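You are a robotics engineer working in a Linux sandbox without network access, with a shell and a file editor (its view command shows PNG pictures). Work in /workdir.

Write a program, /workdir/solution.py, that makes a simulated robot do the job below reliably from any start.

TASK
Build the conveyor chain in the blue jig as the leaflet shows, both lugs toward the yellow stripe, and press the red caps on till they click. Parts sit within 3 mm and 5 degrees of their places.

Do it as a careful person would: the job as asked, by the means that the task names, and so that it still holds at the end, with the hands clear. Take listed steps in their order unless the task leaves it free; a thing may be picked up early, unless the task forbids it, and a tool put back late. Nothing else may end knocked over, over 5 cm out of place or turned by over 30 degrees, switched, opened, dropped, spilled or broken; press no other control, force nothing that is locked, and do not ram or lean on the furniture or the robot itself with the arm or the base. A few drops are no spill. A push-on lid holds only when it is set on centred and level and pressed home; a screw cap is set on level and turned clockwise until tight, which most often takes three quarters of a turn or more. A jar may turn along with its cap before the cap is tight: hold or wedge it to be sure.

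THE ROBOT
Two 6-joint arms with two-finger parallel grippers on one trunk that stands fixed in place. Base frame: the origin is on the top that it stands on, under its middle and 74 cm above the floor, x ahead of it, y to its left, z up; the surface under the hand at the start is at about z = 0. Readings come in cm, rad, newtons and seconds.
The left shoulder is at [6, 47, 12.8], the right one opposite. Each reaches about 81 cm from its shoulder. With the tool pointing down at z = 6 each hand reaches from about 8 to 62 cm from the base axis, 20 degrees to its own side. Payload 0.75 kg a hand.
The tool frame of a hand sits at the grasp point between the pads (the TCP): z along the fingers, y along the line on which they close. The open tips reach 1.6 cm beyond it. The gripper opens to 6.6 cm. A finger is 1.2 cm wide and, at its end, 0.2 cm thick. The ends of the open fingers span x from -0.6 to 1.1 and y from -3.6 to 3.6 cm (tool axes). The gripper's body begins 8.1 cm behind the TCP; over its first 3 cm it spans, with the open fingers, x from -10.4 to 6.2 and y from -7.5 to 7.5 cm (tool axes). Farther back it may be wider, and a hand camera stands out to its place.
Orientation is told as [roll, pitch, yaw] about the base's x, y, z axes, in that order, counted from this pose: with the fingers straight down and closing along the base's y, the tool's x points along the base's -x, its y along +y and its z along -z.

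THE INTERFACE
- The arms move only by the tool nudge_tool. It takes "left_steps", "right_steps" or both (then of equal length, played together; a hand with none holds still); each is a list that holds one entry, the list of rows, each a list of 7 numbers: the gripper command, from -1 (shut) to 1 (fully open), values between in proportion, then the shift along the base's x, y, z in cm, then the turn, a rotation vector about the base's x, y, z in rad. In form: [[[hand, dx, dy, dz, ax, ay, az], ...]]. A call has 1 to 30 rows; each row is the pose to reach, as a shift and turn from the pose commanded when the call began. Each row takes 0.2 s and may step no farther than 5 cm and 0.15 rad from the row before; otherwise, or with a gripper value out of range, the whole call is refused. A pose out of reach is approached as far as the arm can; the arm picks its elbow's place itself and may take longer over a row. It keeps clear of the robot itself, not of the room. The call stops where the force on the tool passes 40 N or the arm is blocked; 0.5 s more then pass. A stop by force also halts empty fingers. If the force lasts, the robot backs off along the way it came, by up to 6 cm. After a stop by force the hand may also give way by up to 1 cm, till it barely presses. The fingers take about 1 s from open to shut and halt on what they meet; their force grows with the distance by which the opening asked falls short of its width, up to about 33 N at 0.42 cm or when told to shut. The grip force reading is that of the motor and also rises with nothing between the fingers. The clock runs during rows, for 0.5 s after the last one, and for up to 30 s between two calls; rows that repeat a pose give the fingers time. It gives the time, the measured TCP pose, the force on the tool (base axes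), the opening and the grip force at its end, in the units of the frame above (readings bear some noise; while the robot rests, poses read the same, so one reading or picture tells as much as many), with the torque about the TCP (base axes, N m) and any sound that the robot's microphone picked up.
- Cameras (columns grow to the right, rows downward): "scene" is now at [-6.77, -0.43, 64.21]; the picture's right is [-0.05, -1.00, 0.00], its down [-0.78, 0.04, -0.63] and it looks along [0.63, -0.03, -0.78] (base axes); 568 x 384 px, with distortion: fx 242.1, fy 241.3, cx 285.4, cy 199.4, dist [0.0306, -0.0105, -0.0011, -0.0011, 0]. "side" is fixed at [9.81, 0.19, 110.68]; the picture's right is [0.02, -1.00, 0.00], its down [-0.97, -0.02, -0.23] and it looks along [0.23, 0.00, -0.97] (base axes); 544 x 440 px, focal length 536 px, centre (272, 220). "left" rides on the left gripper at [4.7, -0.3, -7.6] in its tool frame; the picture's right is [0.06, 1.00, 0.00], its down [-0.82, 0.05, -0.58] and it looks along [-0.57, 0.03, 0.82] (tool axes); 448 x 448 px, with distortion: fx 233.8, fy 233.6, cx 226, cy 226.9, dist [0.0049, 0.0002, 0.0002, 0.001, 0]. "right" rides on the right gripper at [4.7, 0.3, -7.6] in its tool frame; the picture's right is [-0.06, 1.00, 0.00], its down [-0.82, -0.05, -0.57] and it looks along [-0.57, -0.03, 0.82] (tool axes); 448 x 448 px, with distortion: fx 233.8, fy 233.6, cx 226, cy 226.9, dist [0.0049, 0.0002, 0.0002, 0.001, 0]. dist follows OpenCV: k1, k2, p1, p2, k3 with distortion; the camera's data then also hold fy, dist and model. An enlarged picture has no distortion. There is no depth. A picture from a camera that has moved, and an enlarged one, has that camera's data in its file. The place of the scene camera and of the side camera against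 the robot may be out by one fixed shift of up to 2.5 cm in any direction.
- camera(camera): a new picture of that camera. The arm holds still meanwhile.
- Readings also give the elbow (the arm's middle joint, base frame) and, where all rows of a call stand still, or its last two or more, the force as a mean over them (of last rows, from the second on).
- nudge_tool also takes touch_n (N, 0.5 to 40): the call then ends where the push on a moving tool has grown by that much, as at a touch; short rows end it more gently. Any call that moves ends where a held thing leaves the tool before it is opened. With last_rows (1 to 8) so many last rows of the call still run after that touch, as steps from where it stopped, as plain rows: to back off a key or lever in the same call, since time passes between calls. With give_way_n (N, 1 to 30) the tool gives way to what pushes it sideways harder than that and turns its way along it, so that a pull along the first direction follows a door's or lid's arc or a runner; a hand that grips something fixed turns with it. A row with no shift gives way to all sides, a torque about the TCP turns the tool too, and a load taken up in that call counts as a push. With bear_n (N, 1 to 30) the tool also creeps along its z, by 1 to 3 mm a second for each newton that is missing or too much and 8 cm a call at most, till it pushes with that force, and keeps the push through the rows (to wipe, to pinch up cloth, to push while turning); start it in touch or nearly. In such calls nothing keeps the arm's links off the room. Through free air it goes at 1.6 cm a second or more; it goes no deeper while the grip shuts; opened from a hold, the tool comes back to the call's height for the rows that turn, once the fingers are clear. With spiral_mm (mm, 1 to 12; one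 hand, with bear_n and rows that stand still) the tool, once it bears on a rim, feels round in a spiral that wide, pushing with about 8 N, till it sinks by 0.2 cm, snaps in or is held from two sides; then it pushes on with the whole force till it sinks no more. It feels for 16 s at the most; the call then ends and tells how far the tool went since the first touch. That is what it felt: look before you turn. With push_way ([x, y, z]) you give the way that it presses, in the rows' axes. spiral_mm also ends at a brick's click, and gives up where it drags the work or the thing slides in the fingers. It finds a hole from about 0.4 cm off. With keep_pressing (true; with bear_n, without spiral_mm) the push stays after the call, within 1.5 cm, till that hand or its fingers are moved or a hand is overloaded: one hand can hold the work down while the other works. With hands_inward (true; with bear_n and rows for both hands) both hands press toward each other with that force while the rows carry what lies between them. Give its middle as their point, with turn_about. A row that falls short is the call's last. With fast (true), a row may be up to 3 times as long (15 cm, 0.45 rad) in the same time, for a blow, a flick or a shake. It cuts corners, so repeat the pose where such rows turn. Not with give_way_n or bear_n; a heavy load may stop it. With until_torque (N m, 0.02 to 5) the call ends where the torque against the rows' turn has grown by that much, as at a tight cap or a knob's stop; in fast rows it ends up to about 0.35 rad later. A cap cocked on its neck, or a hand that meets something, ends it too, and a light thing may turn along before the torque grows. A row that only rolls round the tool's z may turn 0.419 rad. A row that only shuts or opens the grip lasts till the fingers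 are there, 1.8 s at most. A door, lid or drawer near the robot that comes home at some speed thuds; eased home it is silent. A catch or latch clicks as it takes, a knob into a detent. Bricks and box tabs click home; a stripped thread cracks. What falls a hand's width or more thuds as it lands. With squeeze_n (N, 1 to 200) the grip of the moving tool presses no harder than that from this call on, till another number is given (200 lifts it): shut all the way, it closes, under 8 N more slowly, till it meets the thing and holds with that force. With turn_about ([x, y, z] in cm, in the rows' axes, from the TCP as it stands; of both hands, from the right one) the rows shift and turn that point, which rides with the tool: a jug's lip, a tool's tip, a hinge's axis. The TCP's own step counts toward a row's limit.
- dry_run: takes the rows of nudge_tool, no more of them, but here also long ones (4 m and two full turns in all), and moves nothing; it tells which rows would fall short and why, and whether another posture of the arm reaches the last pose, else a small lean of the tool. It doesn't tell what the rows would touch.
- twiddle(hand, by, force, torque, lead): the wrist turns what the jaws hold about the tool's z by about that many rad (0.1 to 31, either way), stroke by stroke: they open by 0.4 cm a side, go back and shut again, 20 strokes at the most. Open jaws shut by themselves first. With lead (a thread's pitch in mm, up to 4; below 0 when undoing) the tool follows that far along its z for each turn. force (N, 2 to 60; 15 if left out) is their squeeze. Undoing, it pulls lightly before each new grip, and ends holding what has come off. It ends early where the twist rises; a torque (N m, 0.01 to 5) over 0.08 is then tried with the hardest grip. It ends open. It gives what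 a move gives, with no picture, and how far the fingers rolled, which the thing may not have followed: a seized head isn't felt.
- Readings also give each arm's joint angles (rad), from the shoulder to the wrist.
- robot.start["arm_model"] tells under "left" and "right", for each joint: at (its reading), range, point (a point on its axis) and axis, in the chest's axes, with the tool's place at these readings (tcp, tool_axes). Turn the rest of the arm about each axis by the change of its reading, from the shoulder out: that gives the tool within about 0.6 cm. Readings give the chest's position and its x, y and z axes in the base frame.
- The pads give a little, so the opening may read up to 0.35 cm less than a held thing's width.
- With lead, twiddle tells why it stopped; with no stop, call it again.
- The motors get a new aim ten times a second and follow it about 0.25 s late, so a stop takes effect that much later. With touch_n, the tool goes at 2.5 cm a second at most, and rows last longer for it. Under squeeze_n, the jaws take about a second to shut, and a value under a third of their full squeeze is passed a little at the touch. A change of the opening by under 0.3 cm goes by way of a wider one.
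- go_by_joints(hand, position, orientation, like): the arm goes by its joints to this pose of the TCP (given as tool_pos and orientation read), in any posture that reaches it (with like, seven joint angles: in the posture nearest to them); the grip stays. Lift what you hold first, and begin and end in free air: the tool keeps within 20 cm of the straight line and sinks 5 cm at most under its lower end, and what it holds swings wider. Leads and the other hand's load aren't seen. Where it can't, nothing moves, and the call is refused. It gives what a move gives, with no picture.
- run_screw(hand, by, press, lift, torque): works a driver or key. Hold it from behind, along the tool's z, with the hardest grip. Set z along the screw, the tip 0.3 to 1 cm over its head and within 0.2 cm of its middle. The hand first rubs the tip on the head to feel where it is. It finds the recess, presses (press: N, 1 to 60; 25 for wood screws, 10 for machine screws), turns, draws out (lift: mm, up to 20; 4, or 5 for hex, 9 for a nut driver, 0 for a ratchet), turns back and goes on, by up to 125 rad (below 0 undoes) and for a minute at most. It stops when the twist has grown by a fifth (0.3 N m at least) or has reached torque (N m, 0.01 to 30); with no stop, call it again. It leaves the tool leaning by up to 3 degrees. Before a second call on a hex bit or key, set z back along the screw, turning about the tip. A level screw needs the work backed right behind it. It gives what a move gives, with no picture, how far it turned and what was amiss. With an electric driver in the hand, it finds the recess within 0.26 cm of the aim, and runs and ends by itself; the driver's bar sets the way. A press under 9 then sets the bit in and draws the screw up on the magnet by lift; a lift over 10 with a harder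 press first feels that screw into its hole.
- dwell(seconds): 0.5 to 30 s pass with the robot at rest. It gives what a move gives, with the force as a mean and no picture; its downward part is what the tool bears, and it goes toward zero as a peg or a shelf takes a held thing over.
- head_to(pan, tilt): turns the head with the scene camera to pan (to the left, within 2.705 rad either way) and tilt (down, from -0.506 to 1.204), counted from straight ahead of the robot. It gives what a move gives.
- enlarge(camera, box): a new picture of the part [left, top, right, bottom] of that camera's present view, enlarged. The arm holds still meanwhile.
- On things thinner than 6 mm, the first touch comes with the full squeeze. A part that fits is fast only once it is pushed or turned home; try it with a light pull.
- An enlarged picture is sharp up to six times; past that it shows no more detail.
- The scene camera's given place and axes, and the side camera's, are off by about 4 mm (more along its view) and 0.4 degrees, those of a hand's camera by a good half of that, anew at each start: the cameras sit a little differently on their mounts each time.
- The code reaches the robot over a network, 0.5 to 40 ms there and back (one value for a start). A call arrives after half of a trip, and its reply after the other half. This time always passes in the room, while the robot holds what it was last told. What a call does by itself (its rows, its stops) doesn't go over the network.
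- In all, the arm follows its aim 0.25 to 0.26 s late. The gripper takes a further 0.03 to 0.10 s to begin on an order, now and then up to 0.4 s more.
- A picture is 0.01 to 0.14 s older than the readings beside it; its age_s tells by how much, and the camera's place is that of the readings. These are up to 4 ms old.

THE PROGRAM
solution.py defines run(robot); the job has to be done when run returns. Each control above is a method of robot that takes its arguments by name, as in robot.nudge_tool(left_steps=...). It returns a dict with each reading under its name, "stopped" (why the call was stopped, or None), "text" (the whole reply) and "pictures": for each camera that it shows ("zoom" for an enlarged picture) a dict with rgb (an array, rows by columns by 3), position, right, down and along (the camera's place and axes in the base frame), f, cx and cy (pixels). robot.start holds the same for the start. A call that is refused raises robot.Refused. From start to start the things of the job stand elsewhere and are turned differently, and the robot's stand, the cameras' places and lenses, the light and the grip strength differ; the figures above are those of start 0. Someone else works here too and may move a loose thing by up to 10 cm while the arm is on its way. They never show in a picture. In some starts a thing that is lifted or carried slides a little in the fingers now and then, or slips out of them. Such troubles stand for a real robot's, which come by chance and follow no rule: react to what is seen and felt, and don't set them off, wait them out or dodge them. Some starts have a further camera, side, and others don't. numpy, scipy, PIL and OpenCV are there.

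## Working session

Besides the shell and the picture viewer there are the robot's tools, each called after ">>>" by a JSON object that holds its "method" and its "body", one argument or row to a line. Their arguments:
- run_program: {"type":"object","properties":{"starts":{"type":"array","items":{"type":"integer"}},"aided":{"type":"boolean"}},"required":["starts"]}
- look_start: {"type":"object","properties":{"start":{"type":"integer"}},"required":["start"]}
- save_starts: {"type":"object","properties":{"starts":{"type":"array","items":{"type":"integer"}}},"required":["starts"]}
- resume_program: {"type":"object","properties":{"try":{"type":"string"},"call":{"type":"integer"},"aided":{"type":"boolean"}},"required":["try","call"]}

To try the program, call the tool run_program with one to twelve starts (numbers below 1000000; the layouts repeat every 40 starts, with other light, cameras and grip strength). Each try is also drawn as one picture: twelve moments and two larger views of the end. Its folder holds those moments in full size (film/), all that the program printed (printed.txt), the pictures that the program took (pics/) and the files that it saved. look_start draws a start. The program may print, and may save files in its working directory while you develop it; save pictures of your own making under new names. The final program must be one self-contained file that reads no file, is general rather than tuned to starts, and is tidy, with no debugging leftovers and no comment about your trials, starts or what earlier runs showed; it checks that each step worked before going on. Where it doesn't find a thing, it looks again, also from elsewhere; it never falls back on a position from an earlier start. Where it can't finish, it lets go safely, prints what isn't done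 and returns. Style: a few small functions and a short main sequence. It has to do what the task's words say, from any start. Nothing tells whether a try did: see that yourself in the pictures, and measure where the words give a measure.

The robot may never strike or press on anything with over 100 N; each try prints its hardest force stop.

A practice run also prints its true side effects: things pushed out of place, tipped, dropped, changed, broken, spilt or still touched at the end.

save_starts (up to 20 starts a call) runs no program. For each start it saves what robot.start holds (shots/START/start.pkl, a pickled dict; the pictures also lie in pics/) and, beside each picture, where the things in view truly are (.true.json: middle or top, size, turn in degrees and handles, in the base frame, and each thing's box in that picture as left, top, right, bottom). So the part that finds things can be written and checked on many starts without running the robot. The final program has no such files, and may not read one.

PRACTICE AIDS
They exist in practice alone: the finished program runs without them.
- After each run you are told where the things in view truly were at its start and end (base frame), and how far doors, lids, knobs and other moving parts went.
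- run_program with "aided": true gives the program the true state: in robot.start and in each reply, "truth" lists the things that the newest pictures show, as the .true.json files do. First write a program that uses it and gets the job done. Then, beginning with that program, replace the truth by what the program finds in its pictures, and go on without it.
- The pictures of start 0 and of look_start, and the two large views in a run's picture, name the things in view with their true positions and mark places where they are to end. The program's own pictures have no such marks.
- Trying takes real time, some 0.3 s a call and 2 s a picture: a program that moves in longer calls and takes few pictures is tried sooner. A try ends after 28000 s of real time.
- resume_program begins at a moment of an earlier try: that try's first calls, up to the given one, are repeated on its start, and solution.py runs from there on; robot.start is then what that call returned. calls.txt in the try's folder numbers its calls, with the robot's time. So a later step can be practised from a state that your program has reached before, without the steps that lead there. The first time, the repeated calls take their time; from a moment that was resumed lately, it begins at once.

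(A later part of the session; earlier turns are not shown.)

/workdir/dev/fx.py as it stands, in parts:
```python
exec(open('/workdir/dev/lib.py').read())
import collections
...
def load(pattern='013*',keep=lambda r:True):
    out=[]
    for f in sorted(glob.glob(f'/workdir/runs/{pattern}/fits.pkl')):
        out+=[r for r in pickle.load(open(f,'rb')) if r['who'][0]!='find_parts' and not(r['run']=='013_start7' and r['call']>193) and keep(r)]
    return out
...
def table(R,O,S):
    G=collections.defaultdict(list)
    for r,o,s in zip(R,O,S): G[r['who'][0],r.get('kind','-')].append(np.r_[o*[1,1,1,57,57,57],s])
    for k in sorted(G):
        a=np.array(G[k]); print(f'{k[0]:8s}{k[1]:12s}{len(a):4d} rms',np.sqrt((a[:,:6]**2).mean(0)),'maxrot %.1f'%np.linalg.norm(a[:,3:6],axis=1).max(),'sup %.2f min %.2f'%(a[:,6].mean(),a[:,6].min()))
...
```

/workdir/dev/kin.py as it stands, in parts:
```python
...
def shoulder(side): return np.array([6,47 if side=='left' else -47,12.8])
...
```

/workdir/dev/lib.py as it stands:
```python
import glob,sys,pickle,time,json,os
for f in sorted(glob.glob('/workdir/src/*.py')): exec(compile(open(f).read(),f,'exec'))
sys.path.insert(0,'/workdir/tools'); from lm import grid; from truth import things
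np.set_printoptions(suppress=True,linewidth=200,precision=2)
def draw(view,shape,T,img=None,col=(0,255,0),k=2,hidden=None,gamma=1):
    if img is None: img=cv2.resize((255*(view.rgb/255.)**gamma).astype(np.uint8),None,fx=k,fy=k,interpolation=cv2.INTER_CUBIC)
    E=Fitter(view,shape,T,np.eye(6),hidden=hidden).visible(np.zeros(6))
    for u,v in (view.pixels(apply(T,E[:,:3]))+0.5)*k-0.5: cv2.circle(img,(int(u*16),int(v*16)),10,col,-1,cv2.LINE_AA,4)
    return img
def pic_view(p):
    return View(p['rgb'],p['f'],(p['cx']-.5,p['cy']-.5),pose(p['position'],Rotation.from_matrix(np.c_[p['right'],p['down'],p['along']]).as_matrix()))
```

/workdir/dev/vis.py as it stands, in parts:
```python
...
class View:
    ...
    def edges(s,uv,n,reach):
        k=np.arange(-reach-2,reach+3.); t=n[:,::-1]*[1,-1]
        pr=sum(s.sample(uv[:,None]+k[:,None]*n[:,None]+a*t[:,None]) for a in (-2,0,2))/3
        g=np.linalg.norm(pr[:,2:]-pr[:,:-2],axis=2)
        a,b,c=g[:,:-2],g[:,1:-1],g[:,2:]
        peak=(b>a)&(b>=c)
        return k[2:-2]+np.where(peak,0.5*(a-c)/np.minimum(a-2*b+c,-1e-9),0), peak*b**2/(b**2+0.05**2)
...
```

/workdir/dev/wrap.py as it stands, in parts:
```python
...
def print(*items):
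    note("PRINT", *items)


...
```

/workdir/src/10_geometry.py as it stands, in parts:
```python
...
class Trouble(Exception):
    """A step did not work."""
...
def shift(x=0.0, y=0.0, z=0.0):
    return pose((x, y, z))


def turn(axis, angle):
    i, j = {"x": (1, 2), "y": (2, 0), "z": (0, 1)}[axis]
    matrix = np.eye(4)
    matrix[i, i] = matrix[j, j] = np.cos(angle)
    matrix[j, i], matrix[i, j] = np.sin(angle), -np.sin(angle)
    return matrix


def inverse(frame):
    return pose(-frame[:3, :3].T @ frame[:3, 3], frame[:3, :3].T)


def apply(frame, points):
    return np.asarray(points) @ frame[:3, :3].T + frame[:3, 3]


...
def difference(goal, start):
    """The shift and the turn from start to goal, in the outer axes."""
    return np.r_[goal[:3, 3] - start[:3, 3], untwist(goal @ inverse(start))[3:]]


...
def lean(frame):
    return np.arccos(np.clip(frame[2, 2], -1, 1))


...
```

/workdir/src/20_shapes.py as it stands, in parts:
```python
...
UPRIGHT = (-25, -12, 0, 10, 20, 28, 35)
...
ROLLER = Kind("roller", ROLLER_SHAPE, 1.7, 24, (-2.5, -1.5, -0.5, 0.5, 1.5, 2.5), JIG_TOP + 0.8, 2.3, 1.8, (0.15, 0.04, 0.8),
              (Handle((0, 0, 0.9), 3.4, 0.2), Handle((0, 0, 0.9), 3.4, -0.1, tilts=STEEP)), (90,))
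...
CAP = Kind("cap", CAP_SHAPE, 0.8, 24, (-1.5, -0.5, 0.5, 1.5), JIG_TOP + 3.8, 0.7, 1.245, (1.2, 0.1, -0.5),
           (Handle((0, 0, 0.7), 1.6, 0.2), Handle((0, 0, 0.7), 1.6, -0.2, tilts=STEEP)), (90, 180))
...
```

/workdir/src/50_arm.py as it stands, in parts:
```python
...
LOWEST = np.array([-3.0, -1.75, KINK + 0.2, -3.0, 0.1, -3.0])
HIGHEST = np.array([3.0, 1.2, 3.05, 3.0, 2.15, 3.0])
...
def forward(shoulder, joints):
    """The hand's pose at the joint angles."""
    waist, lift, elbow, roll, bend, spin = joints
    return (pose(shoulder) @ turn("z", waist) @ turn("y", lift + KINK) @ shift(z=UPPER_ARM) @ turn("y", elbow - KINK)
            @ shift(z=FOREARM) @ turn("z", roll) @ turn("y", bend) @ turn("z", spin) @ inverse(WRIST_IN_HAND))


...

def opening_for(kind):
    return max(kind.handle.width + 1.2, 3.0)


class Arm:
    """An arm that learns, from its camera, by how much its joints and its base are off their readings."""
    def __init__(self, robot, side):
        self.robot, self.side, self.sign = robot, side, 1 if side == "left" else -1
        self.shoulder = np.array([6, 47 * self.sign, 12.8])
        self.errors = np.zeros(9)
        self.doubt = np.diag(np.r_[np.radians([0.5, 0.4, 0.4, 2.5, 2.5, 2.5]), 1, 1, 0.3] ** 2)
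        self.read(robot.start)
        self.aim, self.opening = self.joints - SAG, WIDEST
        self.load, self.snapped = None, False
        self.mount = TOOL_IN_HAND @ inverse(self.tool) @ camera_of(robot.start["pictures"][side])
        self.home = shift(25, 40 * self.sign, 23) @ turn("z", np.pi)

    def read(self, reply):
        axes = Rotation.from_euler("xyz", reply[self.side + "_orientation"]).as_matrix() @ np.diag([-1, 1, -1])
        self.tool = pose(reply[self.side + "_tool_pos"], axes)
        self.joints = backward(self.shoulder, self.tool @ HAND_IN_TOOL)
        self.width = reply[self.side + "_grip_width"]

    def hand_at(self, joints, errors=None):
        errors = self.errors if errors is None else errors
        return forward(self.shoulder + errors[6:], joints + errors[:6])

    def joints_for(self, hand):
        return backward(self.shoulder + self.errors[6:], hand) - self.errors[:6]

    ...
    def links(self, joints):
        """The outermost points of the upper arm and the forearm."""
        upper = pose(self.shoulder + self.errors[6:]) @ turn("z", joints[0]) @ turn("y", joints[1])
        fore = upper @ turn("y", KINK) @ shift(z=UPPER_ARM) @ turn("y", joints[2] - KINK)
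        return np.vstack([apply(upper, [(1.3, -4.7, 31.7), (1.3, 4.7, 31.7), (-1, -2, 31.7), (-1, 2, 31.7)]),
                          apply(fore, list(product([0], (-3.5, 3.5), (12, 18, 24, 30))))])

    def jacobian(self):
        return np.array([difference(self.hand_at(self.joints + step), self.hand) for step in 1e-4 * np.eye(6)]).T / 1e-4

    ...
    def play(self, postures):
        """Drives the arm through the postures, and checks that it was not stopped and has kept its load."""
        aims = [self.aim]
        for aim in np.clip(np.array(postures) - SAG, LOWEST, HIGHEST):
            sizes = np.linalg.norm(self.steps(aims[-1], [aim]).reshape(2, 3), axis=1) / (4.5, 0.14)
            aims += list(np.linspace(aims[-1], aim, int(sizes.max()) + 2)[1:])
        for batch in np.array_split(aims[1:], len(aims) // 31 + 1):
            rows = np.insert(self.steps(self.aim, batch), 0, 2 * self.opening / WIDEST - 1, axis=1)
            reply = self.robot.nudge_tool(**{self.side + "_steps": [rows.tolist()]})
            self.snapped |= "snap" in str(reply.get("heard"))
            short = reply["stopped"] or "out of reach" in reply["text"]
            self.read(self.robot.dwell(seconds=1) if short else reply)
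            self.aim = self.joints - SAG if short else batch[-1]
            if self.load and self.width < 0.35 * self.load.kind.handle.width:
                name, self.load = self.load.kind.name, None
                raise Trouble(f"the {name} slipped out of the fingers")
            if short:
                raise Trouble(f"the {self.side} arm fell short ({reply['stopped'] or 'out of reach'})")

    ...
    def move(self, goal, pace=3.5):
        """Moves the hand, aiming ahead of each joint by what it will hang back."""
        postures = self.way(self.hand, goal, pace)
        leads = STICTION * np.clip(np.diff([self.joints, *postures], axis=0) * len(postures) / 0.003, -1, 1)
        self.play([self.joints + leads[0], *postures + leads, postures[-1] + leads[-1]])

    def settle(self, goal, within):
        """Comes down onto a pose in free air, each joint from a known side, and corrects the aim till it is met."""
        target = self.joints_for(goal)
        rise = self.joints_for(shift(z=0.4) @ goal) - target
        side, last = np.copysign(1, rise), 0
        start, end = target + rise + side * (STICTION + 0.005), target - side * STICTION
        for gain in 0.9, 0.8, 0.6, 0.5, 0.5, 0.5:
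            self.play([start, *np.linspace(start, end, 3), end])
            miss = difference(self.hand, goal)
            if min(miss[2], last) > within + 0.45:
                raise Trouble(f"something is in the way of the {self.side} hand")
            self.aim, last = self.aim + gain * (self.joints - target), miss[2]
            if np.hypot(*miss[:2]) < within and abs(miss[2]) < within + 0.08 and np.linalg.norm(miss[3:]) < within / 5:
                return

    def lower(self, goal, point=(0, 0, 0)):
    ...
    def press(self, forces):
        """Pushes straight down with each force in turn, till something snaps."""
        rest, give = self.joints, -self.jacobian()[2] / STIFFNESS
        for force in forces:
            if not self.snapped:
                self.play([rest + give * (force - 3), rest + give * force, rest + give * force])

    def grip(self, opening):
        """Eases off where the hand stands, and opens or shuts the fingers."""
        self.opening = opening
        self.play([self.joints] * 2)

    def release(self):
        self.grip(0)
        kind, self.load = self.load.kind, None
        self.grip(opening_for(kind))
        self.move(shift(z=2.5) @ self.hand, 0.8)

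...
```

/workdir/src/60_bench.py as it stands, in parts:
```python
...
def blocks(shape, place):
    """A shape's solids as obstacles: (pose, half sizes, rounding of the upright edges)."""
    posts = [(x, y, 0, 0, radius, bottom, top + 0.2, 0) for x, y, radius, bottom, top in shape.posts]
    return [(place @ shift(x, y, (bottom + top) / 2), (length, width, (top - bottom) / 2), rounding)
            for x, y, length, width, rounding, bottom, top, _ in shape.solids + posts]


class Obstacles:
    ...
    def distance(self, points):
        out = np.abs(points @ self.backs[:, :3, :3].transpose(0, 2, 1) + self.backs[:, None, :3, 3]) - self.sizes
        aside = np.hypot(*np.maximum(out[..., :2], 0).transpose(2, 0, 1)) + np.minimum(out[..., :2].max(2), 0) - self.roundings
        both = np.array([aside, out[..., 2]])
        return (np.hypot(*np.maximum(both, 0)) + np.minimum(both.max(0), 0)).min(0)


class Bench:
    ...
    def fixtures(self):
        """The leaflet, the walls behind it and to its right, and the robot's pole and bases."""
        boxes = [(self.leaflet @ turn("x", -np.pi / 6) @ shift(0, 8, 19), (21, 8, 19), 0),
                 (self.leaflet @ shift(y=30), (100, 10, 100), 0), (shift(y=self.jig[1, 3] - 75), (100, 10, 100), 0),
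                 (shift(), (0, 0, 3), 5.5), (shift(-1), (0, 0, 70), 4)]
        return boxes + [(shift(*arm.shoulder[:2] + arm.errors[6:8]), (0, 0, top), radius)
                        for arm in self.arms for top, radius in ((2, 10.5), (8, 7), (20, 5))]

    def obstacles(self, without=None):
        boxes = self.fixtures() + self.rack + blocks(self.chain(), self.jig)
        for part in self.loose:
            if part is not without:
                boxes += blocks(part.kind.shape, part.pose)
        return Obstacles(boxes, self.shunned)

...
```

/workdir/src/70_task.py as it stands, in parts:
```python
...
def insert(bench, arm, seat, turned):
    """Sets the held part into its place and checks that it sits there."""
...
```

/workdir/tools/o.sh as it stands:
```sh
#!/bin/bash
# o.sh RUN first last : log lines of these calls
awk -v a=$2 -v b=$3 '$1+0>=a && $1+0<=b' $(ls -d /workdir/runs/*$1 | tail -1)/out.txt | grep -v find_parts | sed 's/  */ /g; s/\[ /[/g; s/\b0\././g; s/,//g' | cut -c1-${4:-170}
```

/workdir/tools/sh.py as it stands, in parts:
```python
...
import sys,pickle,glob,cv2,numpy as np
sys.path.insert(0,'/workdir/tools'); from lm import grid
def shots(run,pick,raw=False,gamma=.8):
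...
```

```bash
cd /workdir && python - <<'E'
import sys; sys.path.insert(0,'/workdir/tools'); from sub import sub
f='src/50_arm.py'
sub(f,'''def opening_for(kind):
    return max(kind.handle.width + 1.2, 3.0)


''','')
sub(f,'''        self.load, self.snapped = None, False
''','''        self.load, self.handle, self.heard = None, None, ""
''')
sub(f,'''            self.snapped |= "snap" in str(reply.get("heard"))
''','''            self.heard += str(reply.get("heard") or "")
''')
sub(f,"0.35 * self.load.kind.handle.width","0.35 * self.handle.width")
sub(f,'''        self.play([self.joints + leads[0], *postures + leads, postures[-1] + leads[-1]])
''','''        self.play([self.joints + leads[0], *postures + leads, postures[-1] + leads[-1]])
        if np.linalg.norm((self.hand - goal)[:3, 3]) > 2.5:
            raise Trouble(f"something is in the way of the {self.side} hand")
''')
sub(f,'''        side, last = np.copysign(1, rise), 0
''','''        side, last, correction = np.copysign(1, rise), np.zeros(3), 0
''')
sub(f,'''            miss = difference(self.hand, goal)
            if min(miss[2], last) > within + 0.45:
                raise Trouble(f"something is in the way of the {self.side} hand")
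            self.aim, last = self.aim + gain * (self.joints - target), miss[2]
            if np.hypot(*miss[:2]) < within and abs(miss[2]) < within + 0.08 and np.linalg.norm(miss[3:]) < within / 5:
                return
''','''            miss, more = difference(self.hand, goal), gain * (self.joints - target)
            if miss[:3] @ last > (within + 0.45) ** 2 or np.linalg.norm(self.jacobian()[:3] @ (correction + more)) > 1.6:
                self.aim = self.aim - correction
                raise Trouble(f"something is in the way of the {self.side} hand")
            self.aim, correction, last = self.aim + more, correction + more, miss[:3]
            if np.hypot(*miss[:2]) < within and abs(miss[2]) < within + 0.08 and np.linalg.norm(miss[3:]) < within / 5:
                return
''')
sub(f,'''            if not self.snapped:
''','''            if "snap" not in self.heard:
''')
sub(f,'''        kind, self.load = self.load.kind, None
        self.grip(opening_for(kind))
''','''        self.load = None
        self.grip(self.handle.opening)
''')
f='src/60_bench.py'
sub(f,'''    posts = [(x, y, 0, 0, radius, bottom, top + 0.2, 0) for x, y, radius, bottom, top in shape.posts]
    return [(place @ shift(x, y, (bottom + top) / 2), (length, width, (top - bottom) / 2), rounding)
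            for x, y, length, width, rounding, bottom, top, _ in shape.solids + posts]
''','''    return [(place @ shift(x, y, (bottom + top) / 2), (length, width, (top - bottom) / 2 + 0.1), rounding)
            for x, y, length, width, rounding, bottom, top, _ in shape.solids]
''')
sub(f,'''        """The leaflet, the walls behind it and to its right, and the robot's pole and bases."""
        boxes = [(self.leaflet @ turn("x", -np.pi / 6) @ shift(0, 8, 19), (21, 8, 19), 0),
                 (self.leaflet @ shift(y=30), (100, 10, 100), 0), (shift(y=self.jig[1, 3] - 75), (100, 10, 100), 0),
                 (shift(), (0, 0, 3), 5.5), (shift(-1), (0, 0, 70), 4)]
        return boxes + [(shift(*arm.shoulder[:2] + arm.errors[6:8]), (0, 0, top), radius)
                        for arm in self.arms for top, radius in ((2, 10.5), (8, 7), (20, 5))]
''','''        """The fixed things around the jig and the robot's own fixed parts, as obstacles."""
        x, y = self.jig[:2, 3]
        leaflet = self.leaflet @ turn("x", -np.pi / 6) @ shift(0, 8, 19), (21, 8, 19), 0
        walls = (self.leaflet @ shift(y=30), (100, 10, 100), 0), (shift(y=y - 75), (100, 10, 100), 0)
        sill, tray = (shift(y=y - 72), (100, 10, 12), 0), (shift(x + 2.3, y + 50.5), (5.7, 7.5, 4), 0)
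        pole = (shift(), (0, 0, 3), 5.5), (shift(-6), (5, 0, 70), 4)
        bases = [(shift(*arm.shoulder[:2] + arm.errors[6:8]), (0, 0, top), radius)
                 for arm in self.arms for top, radius in ((2, 10.2), (8, 7), (20, 5))]
        return [leaflet, *walls, sill, tray, *pole, *bases]
''')
E
grep -h "heard" runs/01*/out.txt | sed 's/.*heard/heard/' | sort | uniq -c; python - <<'E'
import pickle,glob
for f in glob.glob('/workdir/runs/013_start3/log.pkl'):
    s,R,S=pickle.load(open(f,'rb')); print([(i,r[0],r[2].get('heard')) for i,r in enumerate(R) if r[2].get('heard')])
E
bash tools/o.sh 013_start3 622 680 130
```

```text
      1 heard: pop
     69 heard: snap
      2 heard: thud
      1 heard: thud stopped in row 8 (right hand): the held thing left the tool; the commanded pose is now the measured one
[(563, 'nudge_tool', 'snap'), (588, 'nudge_tool', 'snap'), (615, 'nudge_tool', 'snap'), (636, 'nudge_tool', 'pop'), (637, 'nudge_tool', 'snap'), (672, 'nudge_tool', 'snap')]
 623 r move 909.80 [26.04 -22.04 12.7 ] [.07 .07 .7 -.19 -.29 -.2 ] w 3.02 F [2.9 4.9 .6]
 624 r move 912.10 [31.4 1.15 9.98] [-.07 .11 -.02 -.97 .17 -.28] w 3.02 F [-4.9 -11.1 -1.5]
 625 r settle 913.60 [31.54 .96 7.17] [.06 -.08 -.03 -1.01 .3 -.15] w 3.02 F [1.1 2.7 1.3]
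 626 fit learn 69 .79 [-.29 .06 .03 -.03 -.66 .01] z .03
 627 r move 915.20 [31.64 1.04 3.33] [.45 -.06 .6 .26 -.78 -.09] w 2.99 F [4.0 1.1 7.3]
 628 r settle 916.70 [31.97 .86 2.74] [.78 -.23 .51 .51 -.95 -.46] w 2.96 F [1.4 1.0 4.9]
 629 r settle 918.30 [32.01 .77 2.32] [.82 -.33 .08 .03 -.02 -.48] w 2.95 F [1.0 -5.6 7.2]
 630 r settle 919.80 [31.9 .84 2.39] [.71 -.26 .16 .03 -.25 -.36] w 3.02 F [6.2 1.3 8.7]
 631 r settle 921.30 [31.91 .83 2.41] [.72 -.26 .18 .19 -.58 -.35] w 2.98 F [7.2 -.9 9.1]
 632 r settle 922.80 [31.75 .9 2.56] [.56 -.2 .33 .05 -.43 -.25] w 3.00 F [7.2 -1.4 10.6]
 633 r settle 924.40 [31.88 .88 2.45] [.68 -.22 .22 .11 -.44 -.65] w 3.00 F [8.0 -1.4 11.5]
 634 fit pick 69 .65 [.15 . .02 -.06 -.28 . ] z .05
 635 r settle 925.90 [32.23 1.27 2.17] [.89 .21 1.32 1.49 -1.03 -.43] w 2.96 F [11.7 4.2 21.1]
 636 r settle 927.50 [32.21 1.24 2.15] [.87 .18 1.3 1.56 -.76 -.61] w 2.92 F [12.0 -.2 26.5]
 636 PRINT Looking again as something is in the way of the right hand.
 636 TROUBLE something is in the way of the right hand
 637 r move 929.60 [28.7 1.94 7.62] [-3.5 .7 -2.38 -2.3 2.38 2.33] w 3.02 F [.9 1.2 -3.4] heard: pop
 638 r move 935.60 [21.44 -39.1 21.8 ] [-3.56 .9 -1.2 2.79 -3.35 2.09] w 3.02 F [.7 .7 -.5] heard: snap
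 649 PART cap 1.50 [31.49 1.05 . ] left .94 [10. . .] inf
 650 l move 943.60 [31.15 1.02 9.67] [-.28 -.01 -.33 .53 . -.26] w 3.00 F [-5.4 9.4 -2.7]
 651 l settle 945.10 [31.29 1.09 6.95] [-.14 .06 -.34 .35 -.16 .29] w 3.00 F [-.6 1.2 1.1]
 652 fit learn 69 .76 [-.08 .06 .04 -.15 1.29 -.02] z .04
 653 l move 946.70 [31.31 1.22 2.89] [-.05 .13 .06 .23 -.12 -.16] w 3.00 F [-.1 -.3 2.3]
 654 l settle 948.30 [31.34 1.18 2.4 ] [-.02 .09 .08 -.05 .04 -.1 ] w 3.00 F [.9 -.3 2.5]
 655 fit pick 68 .69 [.02 -.02 -.05 -.16 -.45 . ] z -.02
 656 l settle 949.90 [31.24 1.23 .75] [-.09 .12 -.13 .19 .04 -.11] w 3.00 F [.3 .8 3.2]
 657 l settle 951.40 [31.32 1.2 .68] [-.01 .1 -.2 .44 .41 .04] w 3.00 F [-4.0 6.8 .7]
 658 l move 952.70 [31.42 1.05 .28] [.09 -.05 . -.11 -.16 -.03] w 3.00 F [5.7 -7.8 -1.3]
 658 PICK cap [-.07 .07 .02 .14 .12 -.05]
 659 l grip 953.60 [31.4 1.05 .31] w 1.60 F [1.1 -1.8 .2]
 660 l move 956.00 [31.58 .87 10.12] [.19 -.18 .12 -.14 -.36 -.24] w 1.60 F [.2 -.7 -3.7]
 661 l move 959.30 [26.51 -5.61 10.16] [.02 -.18 .16 .65 -.77 -.38] w 1.60 F [5.6 -11.4 1.1]
 662 l settle 960.90 [26.59 -5.59 8.48] [.11 -.17 .16 1.01 -.61 .06] w 1.60 F [1.2 -.3 3.2]
 664 fit see_load 43 .84 [.08 -.03 .06 .17 -.42 -.06] z 8.23
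 664 fit see_load 44 .83 [.08 -.03 .07 .42 -.48 -.49] z 8.24
 664 HELD [. -.03 -.25 .03 9.52 -. ]
 664 fit learn 929 .64 [-.09 .13 -.04 .6 -1.29 .15] z .06
 664 ALIGN [-.32 .29 -1.87 .01 -.5 .12]
 665 l settle 962.90 [26.32 -5.39 6.76] [.03 -.08 .15 -.05 .03 -.26] w 1.60 F [.3 .4 2.3]
 666 l settle 964.50 [26.38 -5.2 6.3 ] [.1 .1 -.31 .08 -.31 .17] w 1.60 F [.9 -1.7 3.5]
 667 l settle 966.00 [26.34 -5.31 6.69] [.06 -. .07 .01 -.19 .01] w 1.60 F [.9 .1 2.0]
 669 fit see_load 46 .83 [. .01 . .39 .02 -.11] z 6.44
 669 fit see_load 45 .83 [. .01 . .34 . -.39] z 6.44
 669 HELD [. -.02 -.25 .43 9.54 -.08]
 669 fit align 696 .66 [.01 -.02 -.05 .32 -.31 .04] z -.05
 669 ALIGN [-.1 . -.12 -.36 .28 .06]
 670 l settle 967.90 [26.24 -5.32 6.68] [-.01 -.02 .12 -.21 .12 .01] w 1.60 F [.9 .2 1.8]
 671 l move 969.50 [26.24 -5.31 5.79] [-.04 -.01 .01 .02 -.11 -.02] w 1.60 F [1.4 -1.5 1.9]
 672 l move 970.80 [26.24 -5.39 5.39] [-.03 -.09 .28 -.04 -.17 -.1 ] w 1.60 F [.3 -.9 6.6]
 672 REST cap [.09 -.04 -.07 .17 -.04 -.1 ]
 673 l press 971.90 [26.2 -5.36 5.26] w 1.60 F [-.8 .9 8.0] heard: snap
 674 l grip 972.80 [26.2 -5.35 5.28] w 1.60 F [-1.6 4.2 -2.5]
 675 l grip 973.80 [26.14 -5.22 5.29] w 3.00 F [-1.5 4.1 -1.4]
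 676 l move 975.50 [26.1 -5.15 7.82] [-.05 .08 .03 .28 .02 -.14] w 3.00 F [-.1 -.2 -3.0]
 677 fit inspect 859 .63 [-.04 -. .09 .43 .16 -.13] z .07
 677 fit inspect 68 .86 [.03 -.07 -.23 -2.77 -1.43 .09] z 5.07
 677 SEATED cap 1.50 [.03 -.07 -.23 -2.77 -1.43 .09] .86
 678 l move 977.20 [26.02 -5.12 9.97] [-.07 .03 -.03 -.01 .01 -.18] w 3.00 F [-.2 -.2 -3.6]
 679 l move 981.00 [24.79 40.12 23.91] [-.21 .12 .91 -.6 -.6 -.01] w 3.00 F [1.2 -.5 -1.4]
```

```bash
cd /workdir && python - <<'E'
import sys; sys.path.insert(0,'/workdir/tools'); from sub import sub
f='src/50_arm.py'
sub(f,'''None, None, ""
''','''None, None, set()
''')
sub(f,'''            self.heard += str(reply.get("heard") or "")
''','''            self.heard |= {sound for sound in ("snap", "pop") if sound in str(reply.get("heard"))}
''')
E
cat > src/65_plan.py <<'E'
# ---------------------------------------------------------------- choosing how to hold a part

CRUISE = 10.0
BEARABLE = 15.0  # the greatest awkwardness that is put up with
BODY = np.array([*product((-3, 3), (-7.5, -3.7, 0, 3.7, 7.5), [9.7]), *product((-3, 3), (-7.5, 7.5), [13]), (6, 0, 8), (6, 0, 11),
                 *product((-11, -7), (-2.5, 2.5), (11, 15)), *product((-3, 3), (-3, 3), [24])])


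@dataclass
class Grasp:
    cost: float
    arm: Arm
    handle: Handle
    attitude: np.ndarray  # the hand's axes in the frame of the part
    taken: float          # which of its like turns the part is taken to lie in
    turned: float         # by how much it ends turned on its place


def hold(handle, attitude, place):
    """The hand's pose in the frame of a part that lies at a place, as deep as the part and the table allow."""
    held = shift(*handle.middle) @ attitude
    return held @ shift(z=-min((hand[2, 3] - 0.52 * abs(hand[2, 0]) - floor) / max(hand[2, 2], 0.8)
                               for hand, floor in ((held, handle.bottom), (place @ held, -0.1))))


def finger_points(handle):
    """Points around the room that the fingers sweep as they close on a handle."""
    z = np.arange(0, 8.1, 0.8)
    back, front, thickness = (np.interp(z, (0, 1.6, 4, 8), sizes)
                              for sizes in ((-0.55, -0.85, -2.3, -4), (0.55, 0.9, 1.6, 2.5), (0.2, 0.55, 1.3, 2.6)))
    inner, outer = handle.width / 2 + 0 * z, handle.opening / 2 + thickness
    return np.vstack([np.c_[x, side * y, z] for x, y, side in product((back, 0 * z, front), (inner, outer), (-1, 1))])


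def raised(hand, height=CRUISE):
    """The hand lifted to a height: straight up, or back along its fingers where an arm's base is near."""
    way = hand[:3, 2] / hand[2, 2] if np.hypot(hand[0, 3] - 6, abs(hand[1, 3]) - 47) < 16 else np.array([0, 0, 1])
    return shift(*way * max(0, height - hand[2, 3])) @ hand


def strain(arm, hand, ease, obstacles):
    """A cost that grows as the joints come within the ease of their limits, or the arm near an obstacle."""
    joints = arm.joints_for(hand)
    room = np.minimum(joints - LOWEST, HIGHEST - joints)
    gap = obstacles.distance(arm.links(joints)).min() if room.min() > 0.1 else 0
    return 12 * (np.maximum(ease - room, 0) ** 2).sum() + 0.5 * joints[3] ** 2 + 0.2 * max(4 - gap, 0) ** 2 if gap > 1 else np.inf


def awkwardness(arm, hand, fingers, obstacles):
    """The cost of working with the hand at a pose, and of coming and going."""
    cost = strain(arm, hand, (0, 0, 0.75, 0, 0.55, 0.3), obstacles) if lean(hand) < 0.85 else np.inf
    if cost == np.inf:
        return cost
    cost += max(strain(arm, raised(stop), (0, 0, 0.45, 0, 0.4, 0.2), obstacles) for stop in (hand, hand @ shift(z=7)))
    cost += sum(2 * np.exp(-((difference(hand, other) / (4, 4, 20, 0.4, 0.4, 0.6)) ** 2).sum()) for other in obstacles.shunned)
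    gap = obstacles.distance(apply(hand, fingers)).min()
    cost += 4 * max(0.5 - gap, 0) ** 2 + 30 * max(0.15 - gap, 0)
    body = apply(hand, BODY)
    gap = min(obstacles.distance(body).min(), body[:, 2].min())
    cost += 0.3 * max(4 - gap, 0) ** 2 + 20 * max(1 - gap, 0)
    return cost + 3 * max(12 - arm.distance_from_base(hand, fingers), 0) ** 2


def like_turns(kind):
    return np.arange(kind.turns) * 2 * np.pi / kind.turns


def best_grasp(arms, kind, source, target, obstacles):
    """The least awkward way for one of the arms to take a part at the source and set it down at the target."""
    handle, turns, grasps = kind.handles[0], like_turns(kind), []
    fingers = finger_points(handle)
    for arm, angle, tilt in product(arms, np.radians(handle.angles), np.radians(handle.tilts)):
        attitude = turn("z", angle) @ turn("y", -tilt)
        held = hold(handle, attitude, source)
        take, give = (np.array([awkwardness(arm, place @ turn("z", turned) @ held, fingers, obstacles) for turned in turns])
                      for place in (source, shift(z=0.3) @ target))
        cost = take.min() + give.min() + (5 if kind is CAP else 3) * (tilt - 0.05) ** 2 + 0.3 * np.sin(2 * angle) ** 2
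        grasps.append(Grasp(cost, arm, handle, attitude, turns[take.argmin()], turns[give.argmin()]))
    return min(grasps, key=lambda grasp: grasp.cost)


def rescuing_grasp(arms, part, obstacles):
    """The best way to take a part however it lies; the more the hand is over its top, the better."""
    grasps = []
    for handle in part.kind.handles:
        fingers = finger_points(handle)
        for arm, angle, tilt, taken in product(arms, np.radians(handle.angles), np.radians(handle.tilts), like_turns(part.kind)):
            attitude, place = turn("z", angle) @ turn("y", -tilt), part.pose @ turn("z", taken)
            hand = place @ hold(handle, attitude, place)
            cost = awkwardness(arm, hand, fingers, obstacles) + 3 * abs(tilt) + 2 * lean(hand) ** 2 + 20 * hand[2, 1] ** 2
            grasps.append(Grasp(cost - 3 * lean(place), arm, handle, attitude, taken, 0))
    return min(grasps, key=lambda grasp: grasp.cost)


def free_places(kind, angles, obstacles):
    """Places for a part on the table between the arms, each with a cost for being cramped."""
    spots = np.array(list(product(np.arange(12, 30, 2.0), np.arange(-24, 25, 2.0), [0.5])))
    crowding = np.maximum(kind.radius + 2 - obstacles.distance(spots), 0) ** 2 + (spots[:, 1] / 15) ** 4 + 0.002 * (spots[:, 0] - 18) ** 2
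    for spot, angle in product(spots[np.argsort(crowding)[:4]], angles):
        place = shift(*spot[:2]) @ turn("z", angle)
        gap = obstacles.distance(apply(place, kind.shape.edges[::4, :3])).min()
        yield 2 * max(1.5 - gap, 0) ** 2, place


def relay_place(arms, part, target, obstacles):
    """The free place from which a part is best taken anew, and the cost of going by it."""
    places = free_places(part.kind, np.arange(0, 2 * np.pi / part.kind.turns, np.pi / 4), obstacles)
    return min(((cost + sum(best_grasp(arms, part.kind, *ends, obstacles).cost for ends in ((part.pose, place), (place, target))), place)
                for cost, place in places), key=lambda option: option[0])


def lying(kind, roll):
    """The pose of a part that is rolled about its x and just touches the table."""
    return shift(z=-apply(turn("x", roll), kind.shape.edges[:, :3])[:, 2].min()) @ turn("x", roll)


def resting_place(arm, obstacles):
    """The free place where an arm can best lay down the part that it holds, as upright as may be."""
    load, fingers, options = arm.load, finger_points(arm.handle), []
    for (cost, place), roll in product(free_places(load.kind, np.arange(12) * np.pi / 6, obstacles), np.radians(range(-135, 136, 15))):
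        place = place @ lying(load.kind, roll)
        hand = place @ inverse(load.pose)
        options.append((cost + awkwardness(arm, hand, fingers, obstacles) + 5 * abs(roll) + 2 * lean(hand) ** 2, place))
    return min(options, key=lambda option: option[0])[1]


def lookout(arms, spot, obstacles):
    """An arm, and a pose of its hand from which its camera sees a spot."""
    fingers = finger_points(ROLLER.handles[0])
    hands = [shift(*spot[:2], 2) @ turn("z", angle) @ turn("y", -tilt) @ shift(z=9)
             for angle, tilt in product(np.arange(12) * np.pi / 6, np.radians(UPRIGHT))]
    return min(((awkwardness(arm, hand, fingers, obstacles) + lean(hand) ** 2, arm, hand) for arm, hand in product(arms, hands)),
               key=lambda option: option[0])


def route(arm, start, goal, obstacles):
    """The stops of a way with room to spare: straight, or over the open middle of the table."""
    def room(stops):
        postures = np.vstack([arm.way(*leg, 3) for leg in zip([start, *stops], stops)])
        gaps = [obstacles.distance(np.vstack([arm.links(joints), apply(arm.hand_at(joints), points)])).min() for joints in postures]
        return min(2.5, *gaps) - 20 * abs(postures - np.clip(postures, LOWEST, HIGHEST)).max() - 0.2 * len(stops)

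    points = np.vstack([BODY, finger_points(ROLLER.handles[0])])
    middle = arm.joints_for(shift(26, 22 * arm.sign, 12))
    first, last = (arm.hand_at(np.r_[middle[:5], arm.joints_for(hand)[5]]) for hand in (start, goal))
    return max([goal], [first, goal], [last, goal], [first, last, goal], key=room)
E
python - <<'E'
import sys; sys.path.insert(0,'/workdir/tools'); from sub import sub
sub('src/50_arm.py','''    def jacobian(self):
''','''    def distance_from_base(self, hand, points):
        """How near points of the hand come to the axis of the arm's base, as the robot reckons it."""
        points = apply(forward(self.shoulder, self.joints_for(hand)), points)
        return np.hypot(*(points[abs(points[:, 2] - 5) < 3.5] - self.shoulder)[:, :2].T).min(initial=99)

    def jacobian(self):
''')
exec(open('/workdir/dev/lib.py').read())
import collections
start,R,S=pickle.load(open('runs/016_start18/log.pkl','rb'))
class Rb: pass
r=Rb(); r.start=start; arm=Arm(r,'right')
G=collections.defaultdict(list)
for o,az,yaw,tilt,z,hi in pickle.load(open('runs/016_start18/probe.pkl','rb')):
    if o>6 or az==90: continue
    a=np.radians(az); goal=shift(6+hi*np.cos(a),-47+hi*np.sin(a),z)@turn('z',a+np.radians(yaw))@turn('y',-np.radians(tilt))
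    G[yaw,tilt].append(arm.distance_from_base(goal,finger_points(ROLLER.handles[0])))
for k,v in G.items(): print(k,np.array(v))
E
```

```text
(180, 0) [11.13 11.1  11.   99.   11.13 11.1  11.25 99.  ]
(180, 10) [11.34 10.96 11.27 99.   11.34 11.21 11.52 99.  ]
(180, 20) [11.08 11.11 11.36 99.   11.08 11.61 11.61 99.  ]
(180, 35) [10.57 11.18 11.18 99.   10.81 11.43 11.43 99.  ]
(180, 50) [10.04 11.03 11.03 99.   10.29 11.52 11.52 99.  ]
(135, 0) [10.9  11.36 11.09 99.   11.39 11.85 11.59 99.  ]
(135, 25) [11.94 11.45 11.22 99.   11.94 11.69 11.72 99.  ]
(90, 0) [11.1  11.89 11.15 99.   11.35 12.14 11.65 99.  ]
(45, 0) [ 9.98 10.94 10.94 99.   10.48 11.44 11.43 99.  ]
(45, -25) [10.97 11.29 11.22 99.   10.73 10.8  11.47 99.  ]
(10, 0) [11.81 11.17 10.99 99.   11.81 11.17 10.99 99.  ]
(10, -25) [11.18 11.08 11.08 99.   10.69 11.08 11.08 99.  ]
```

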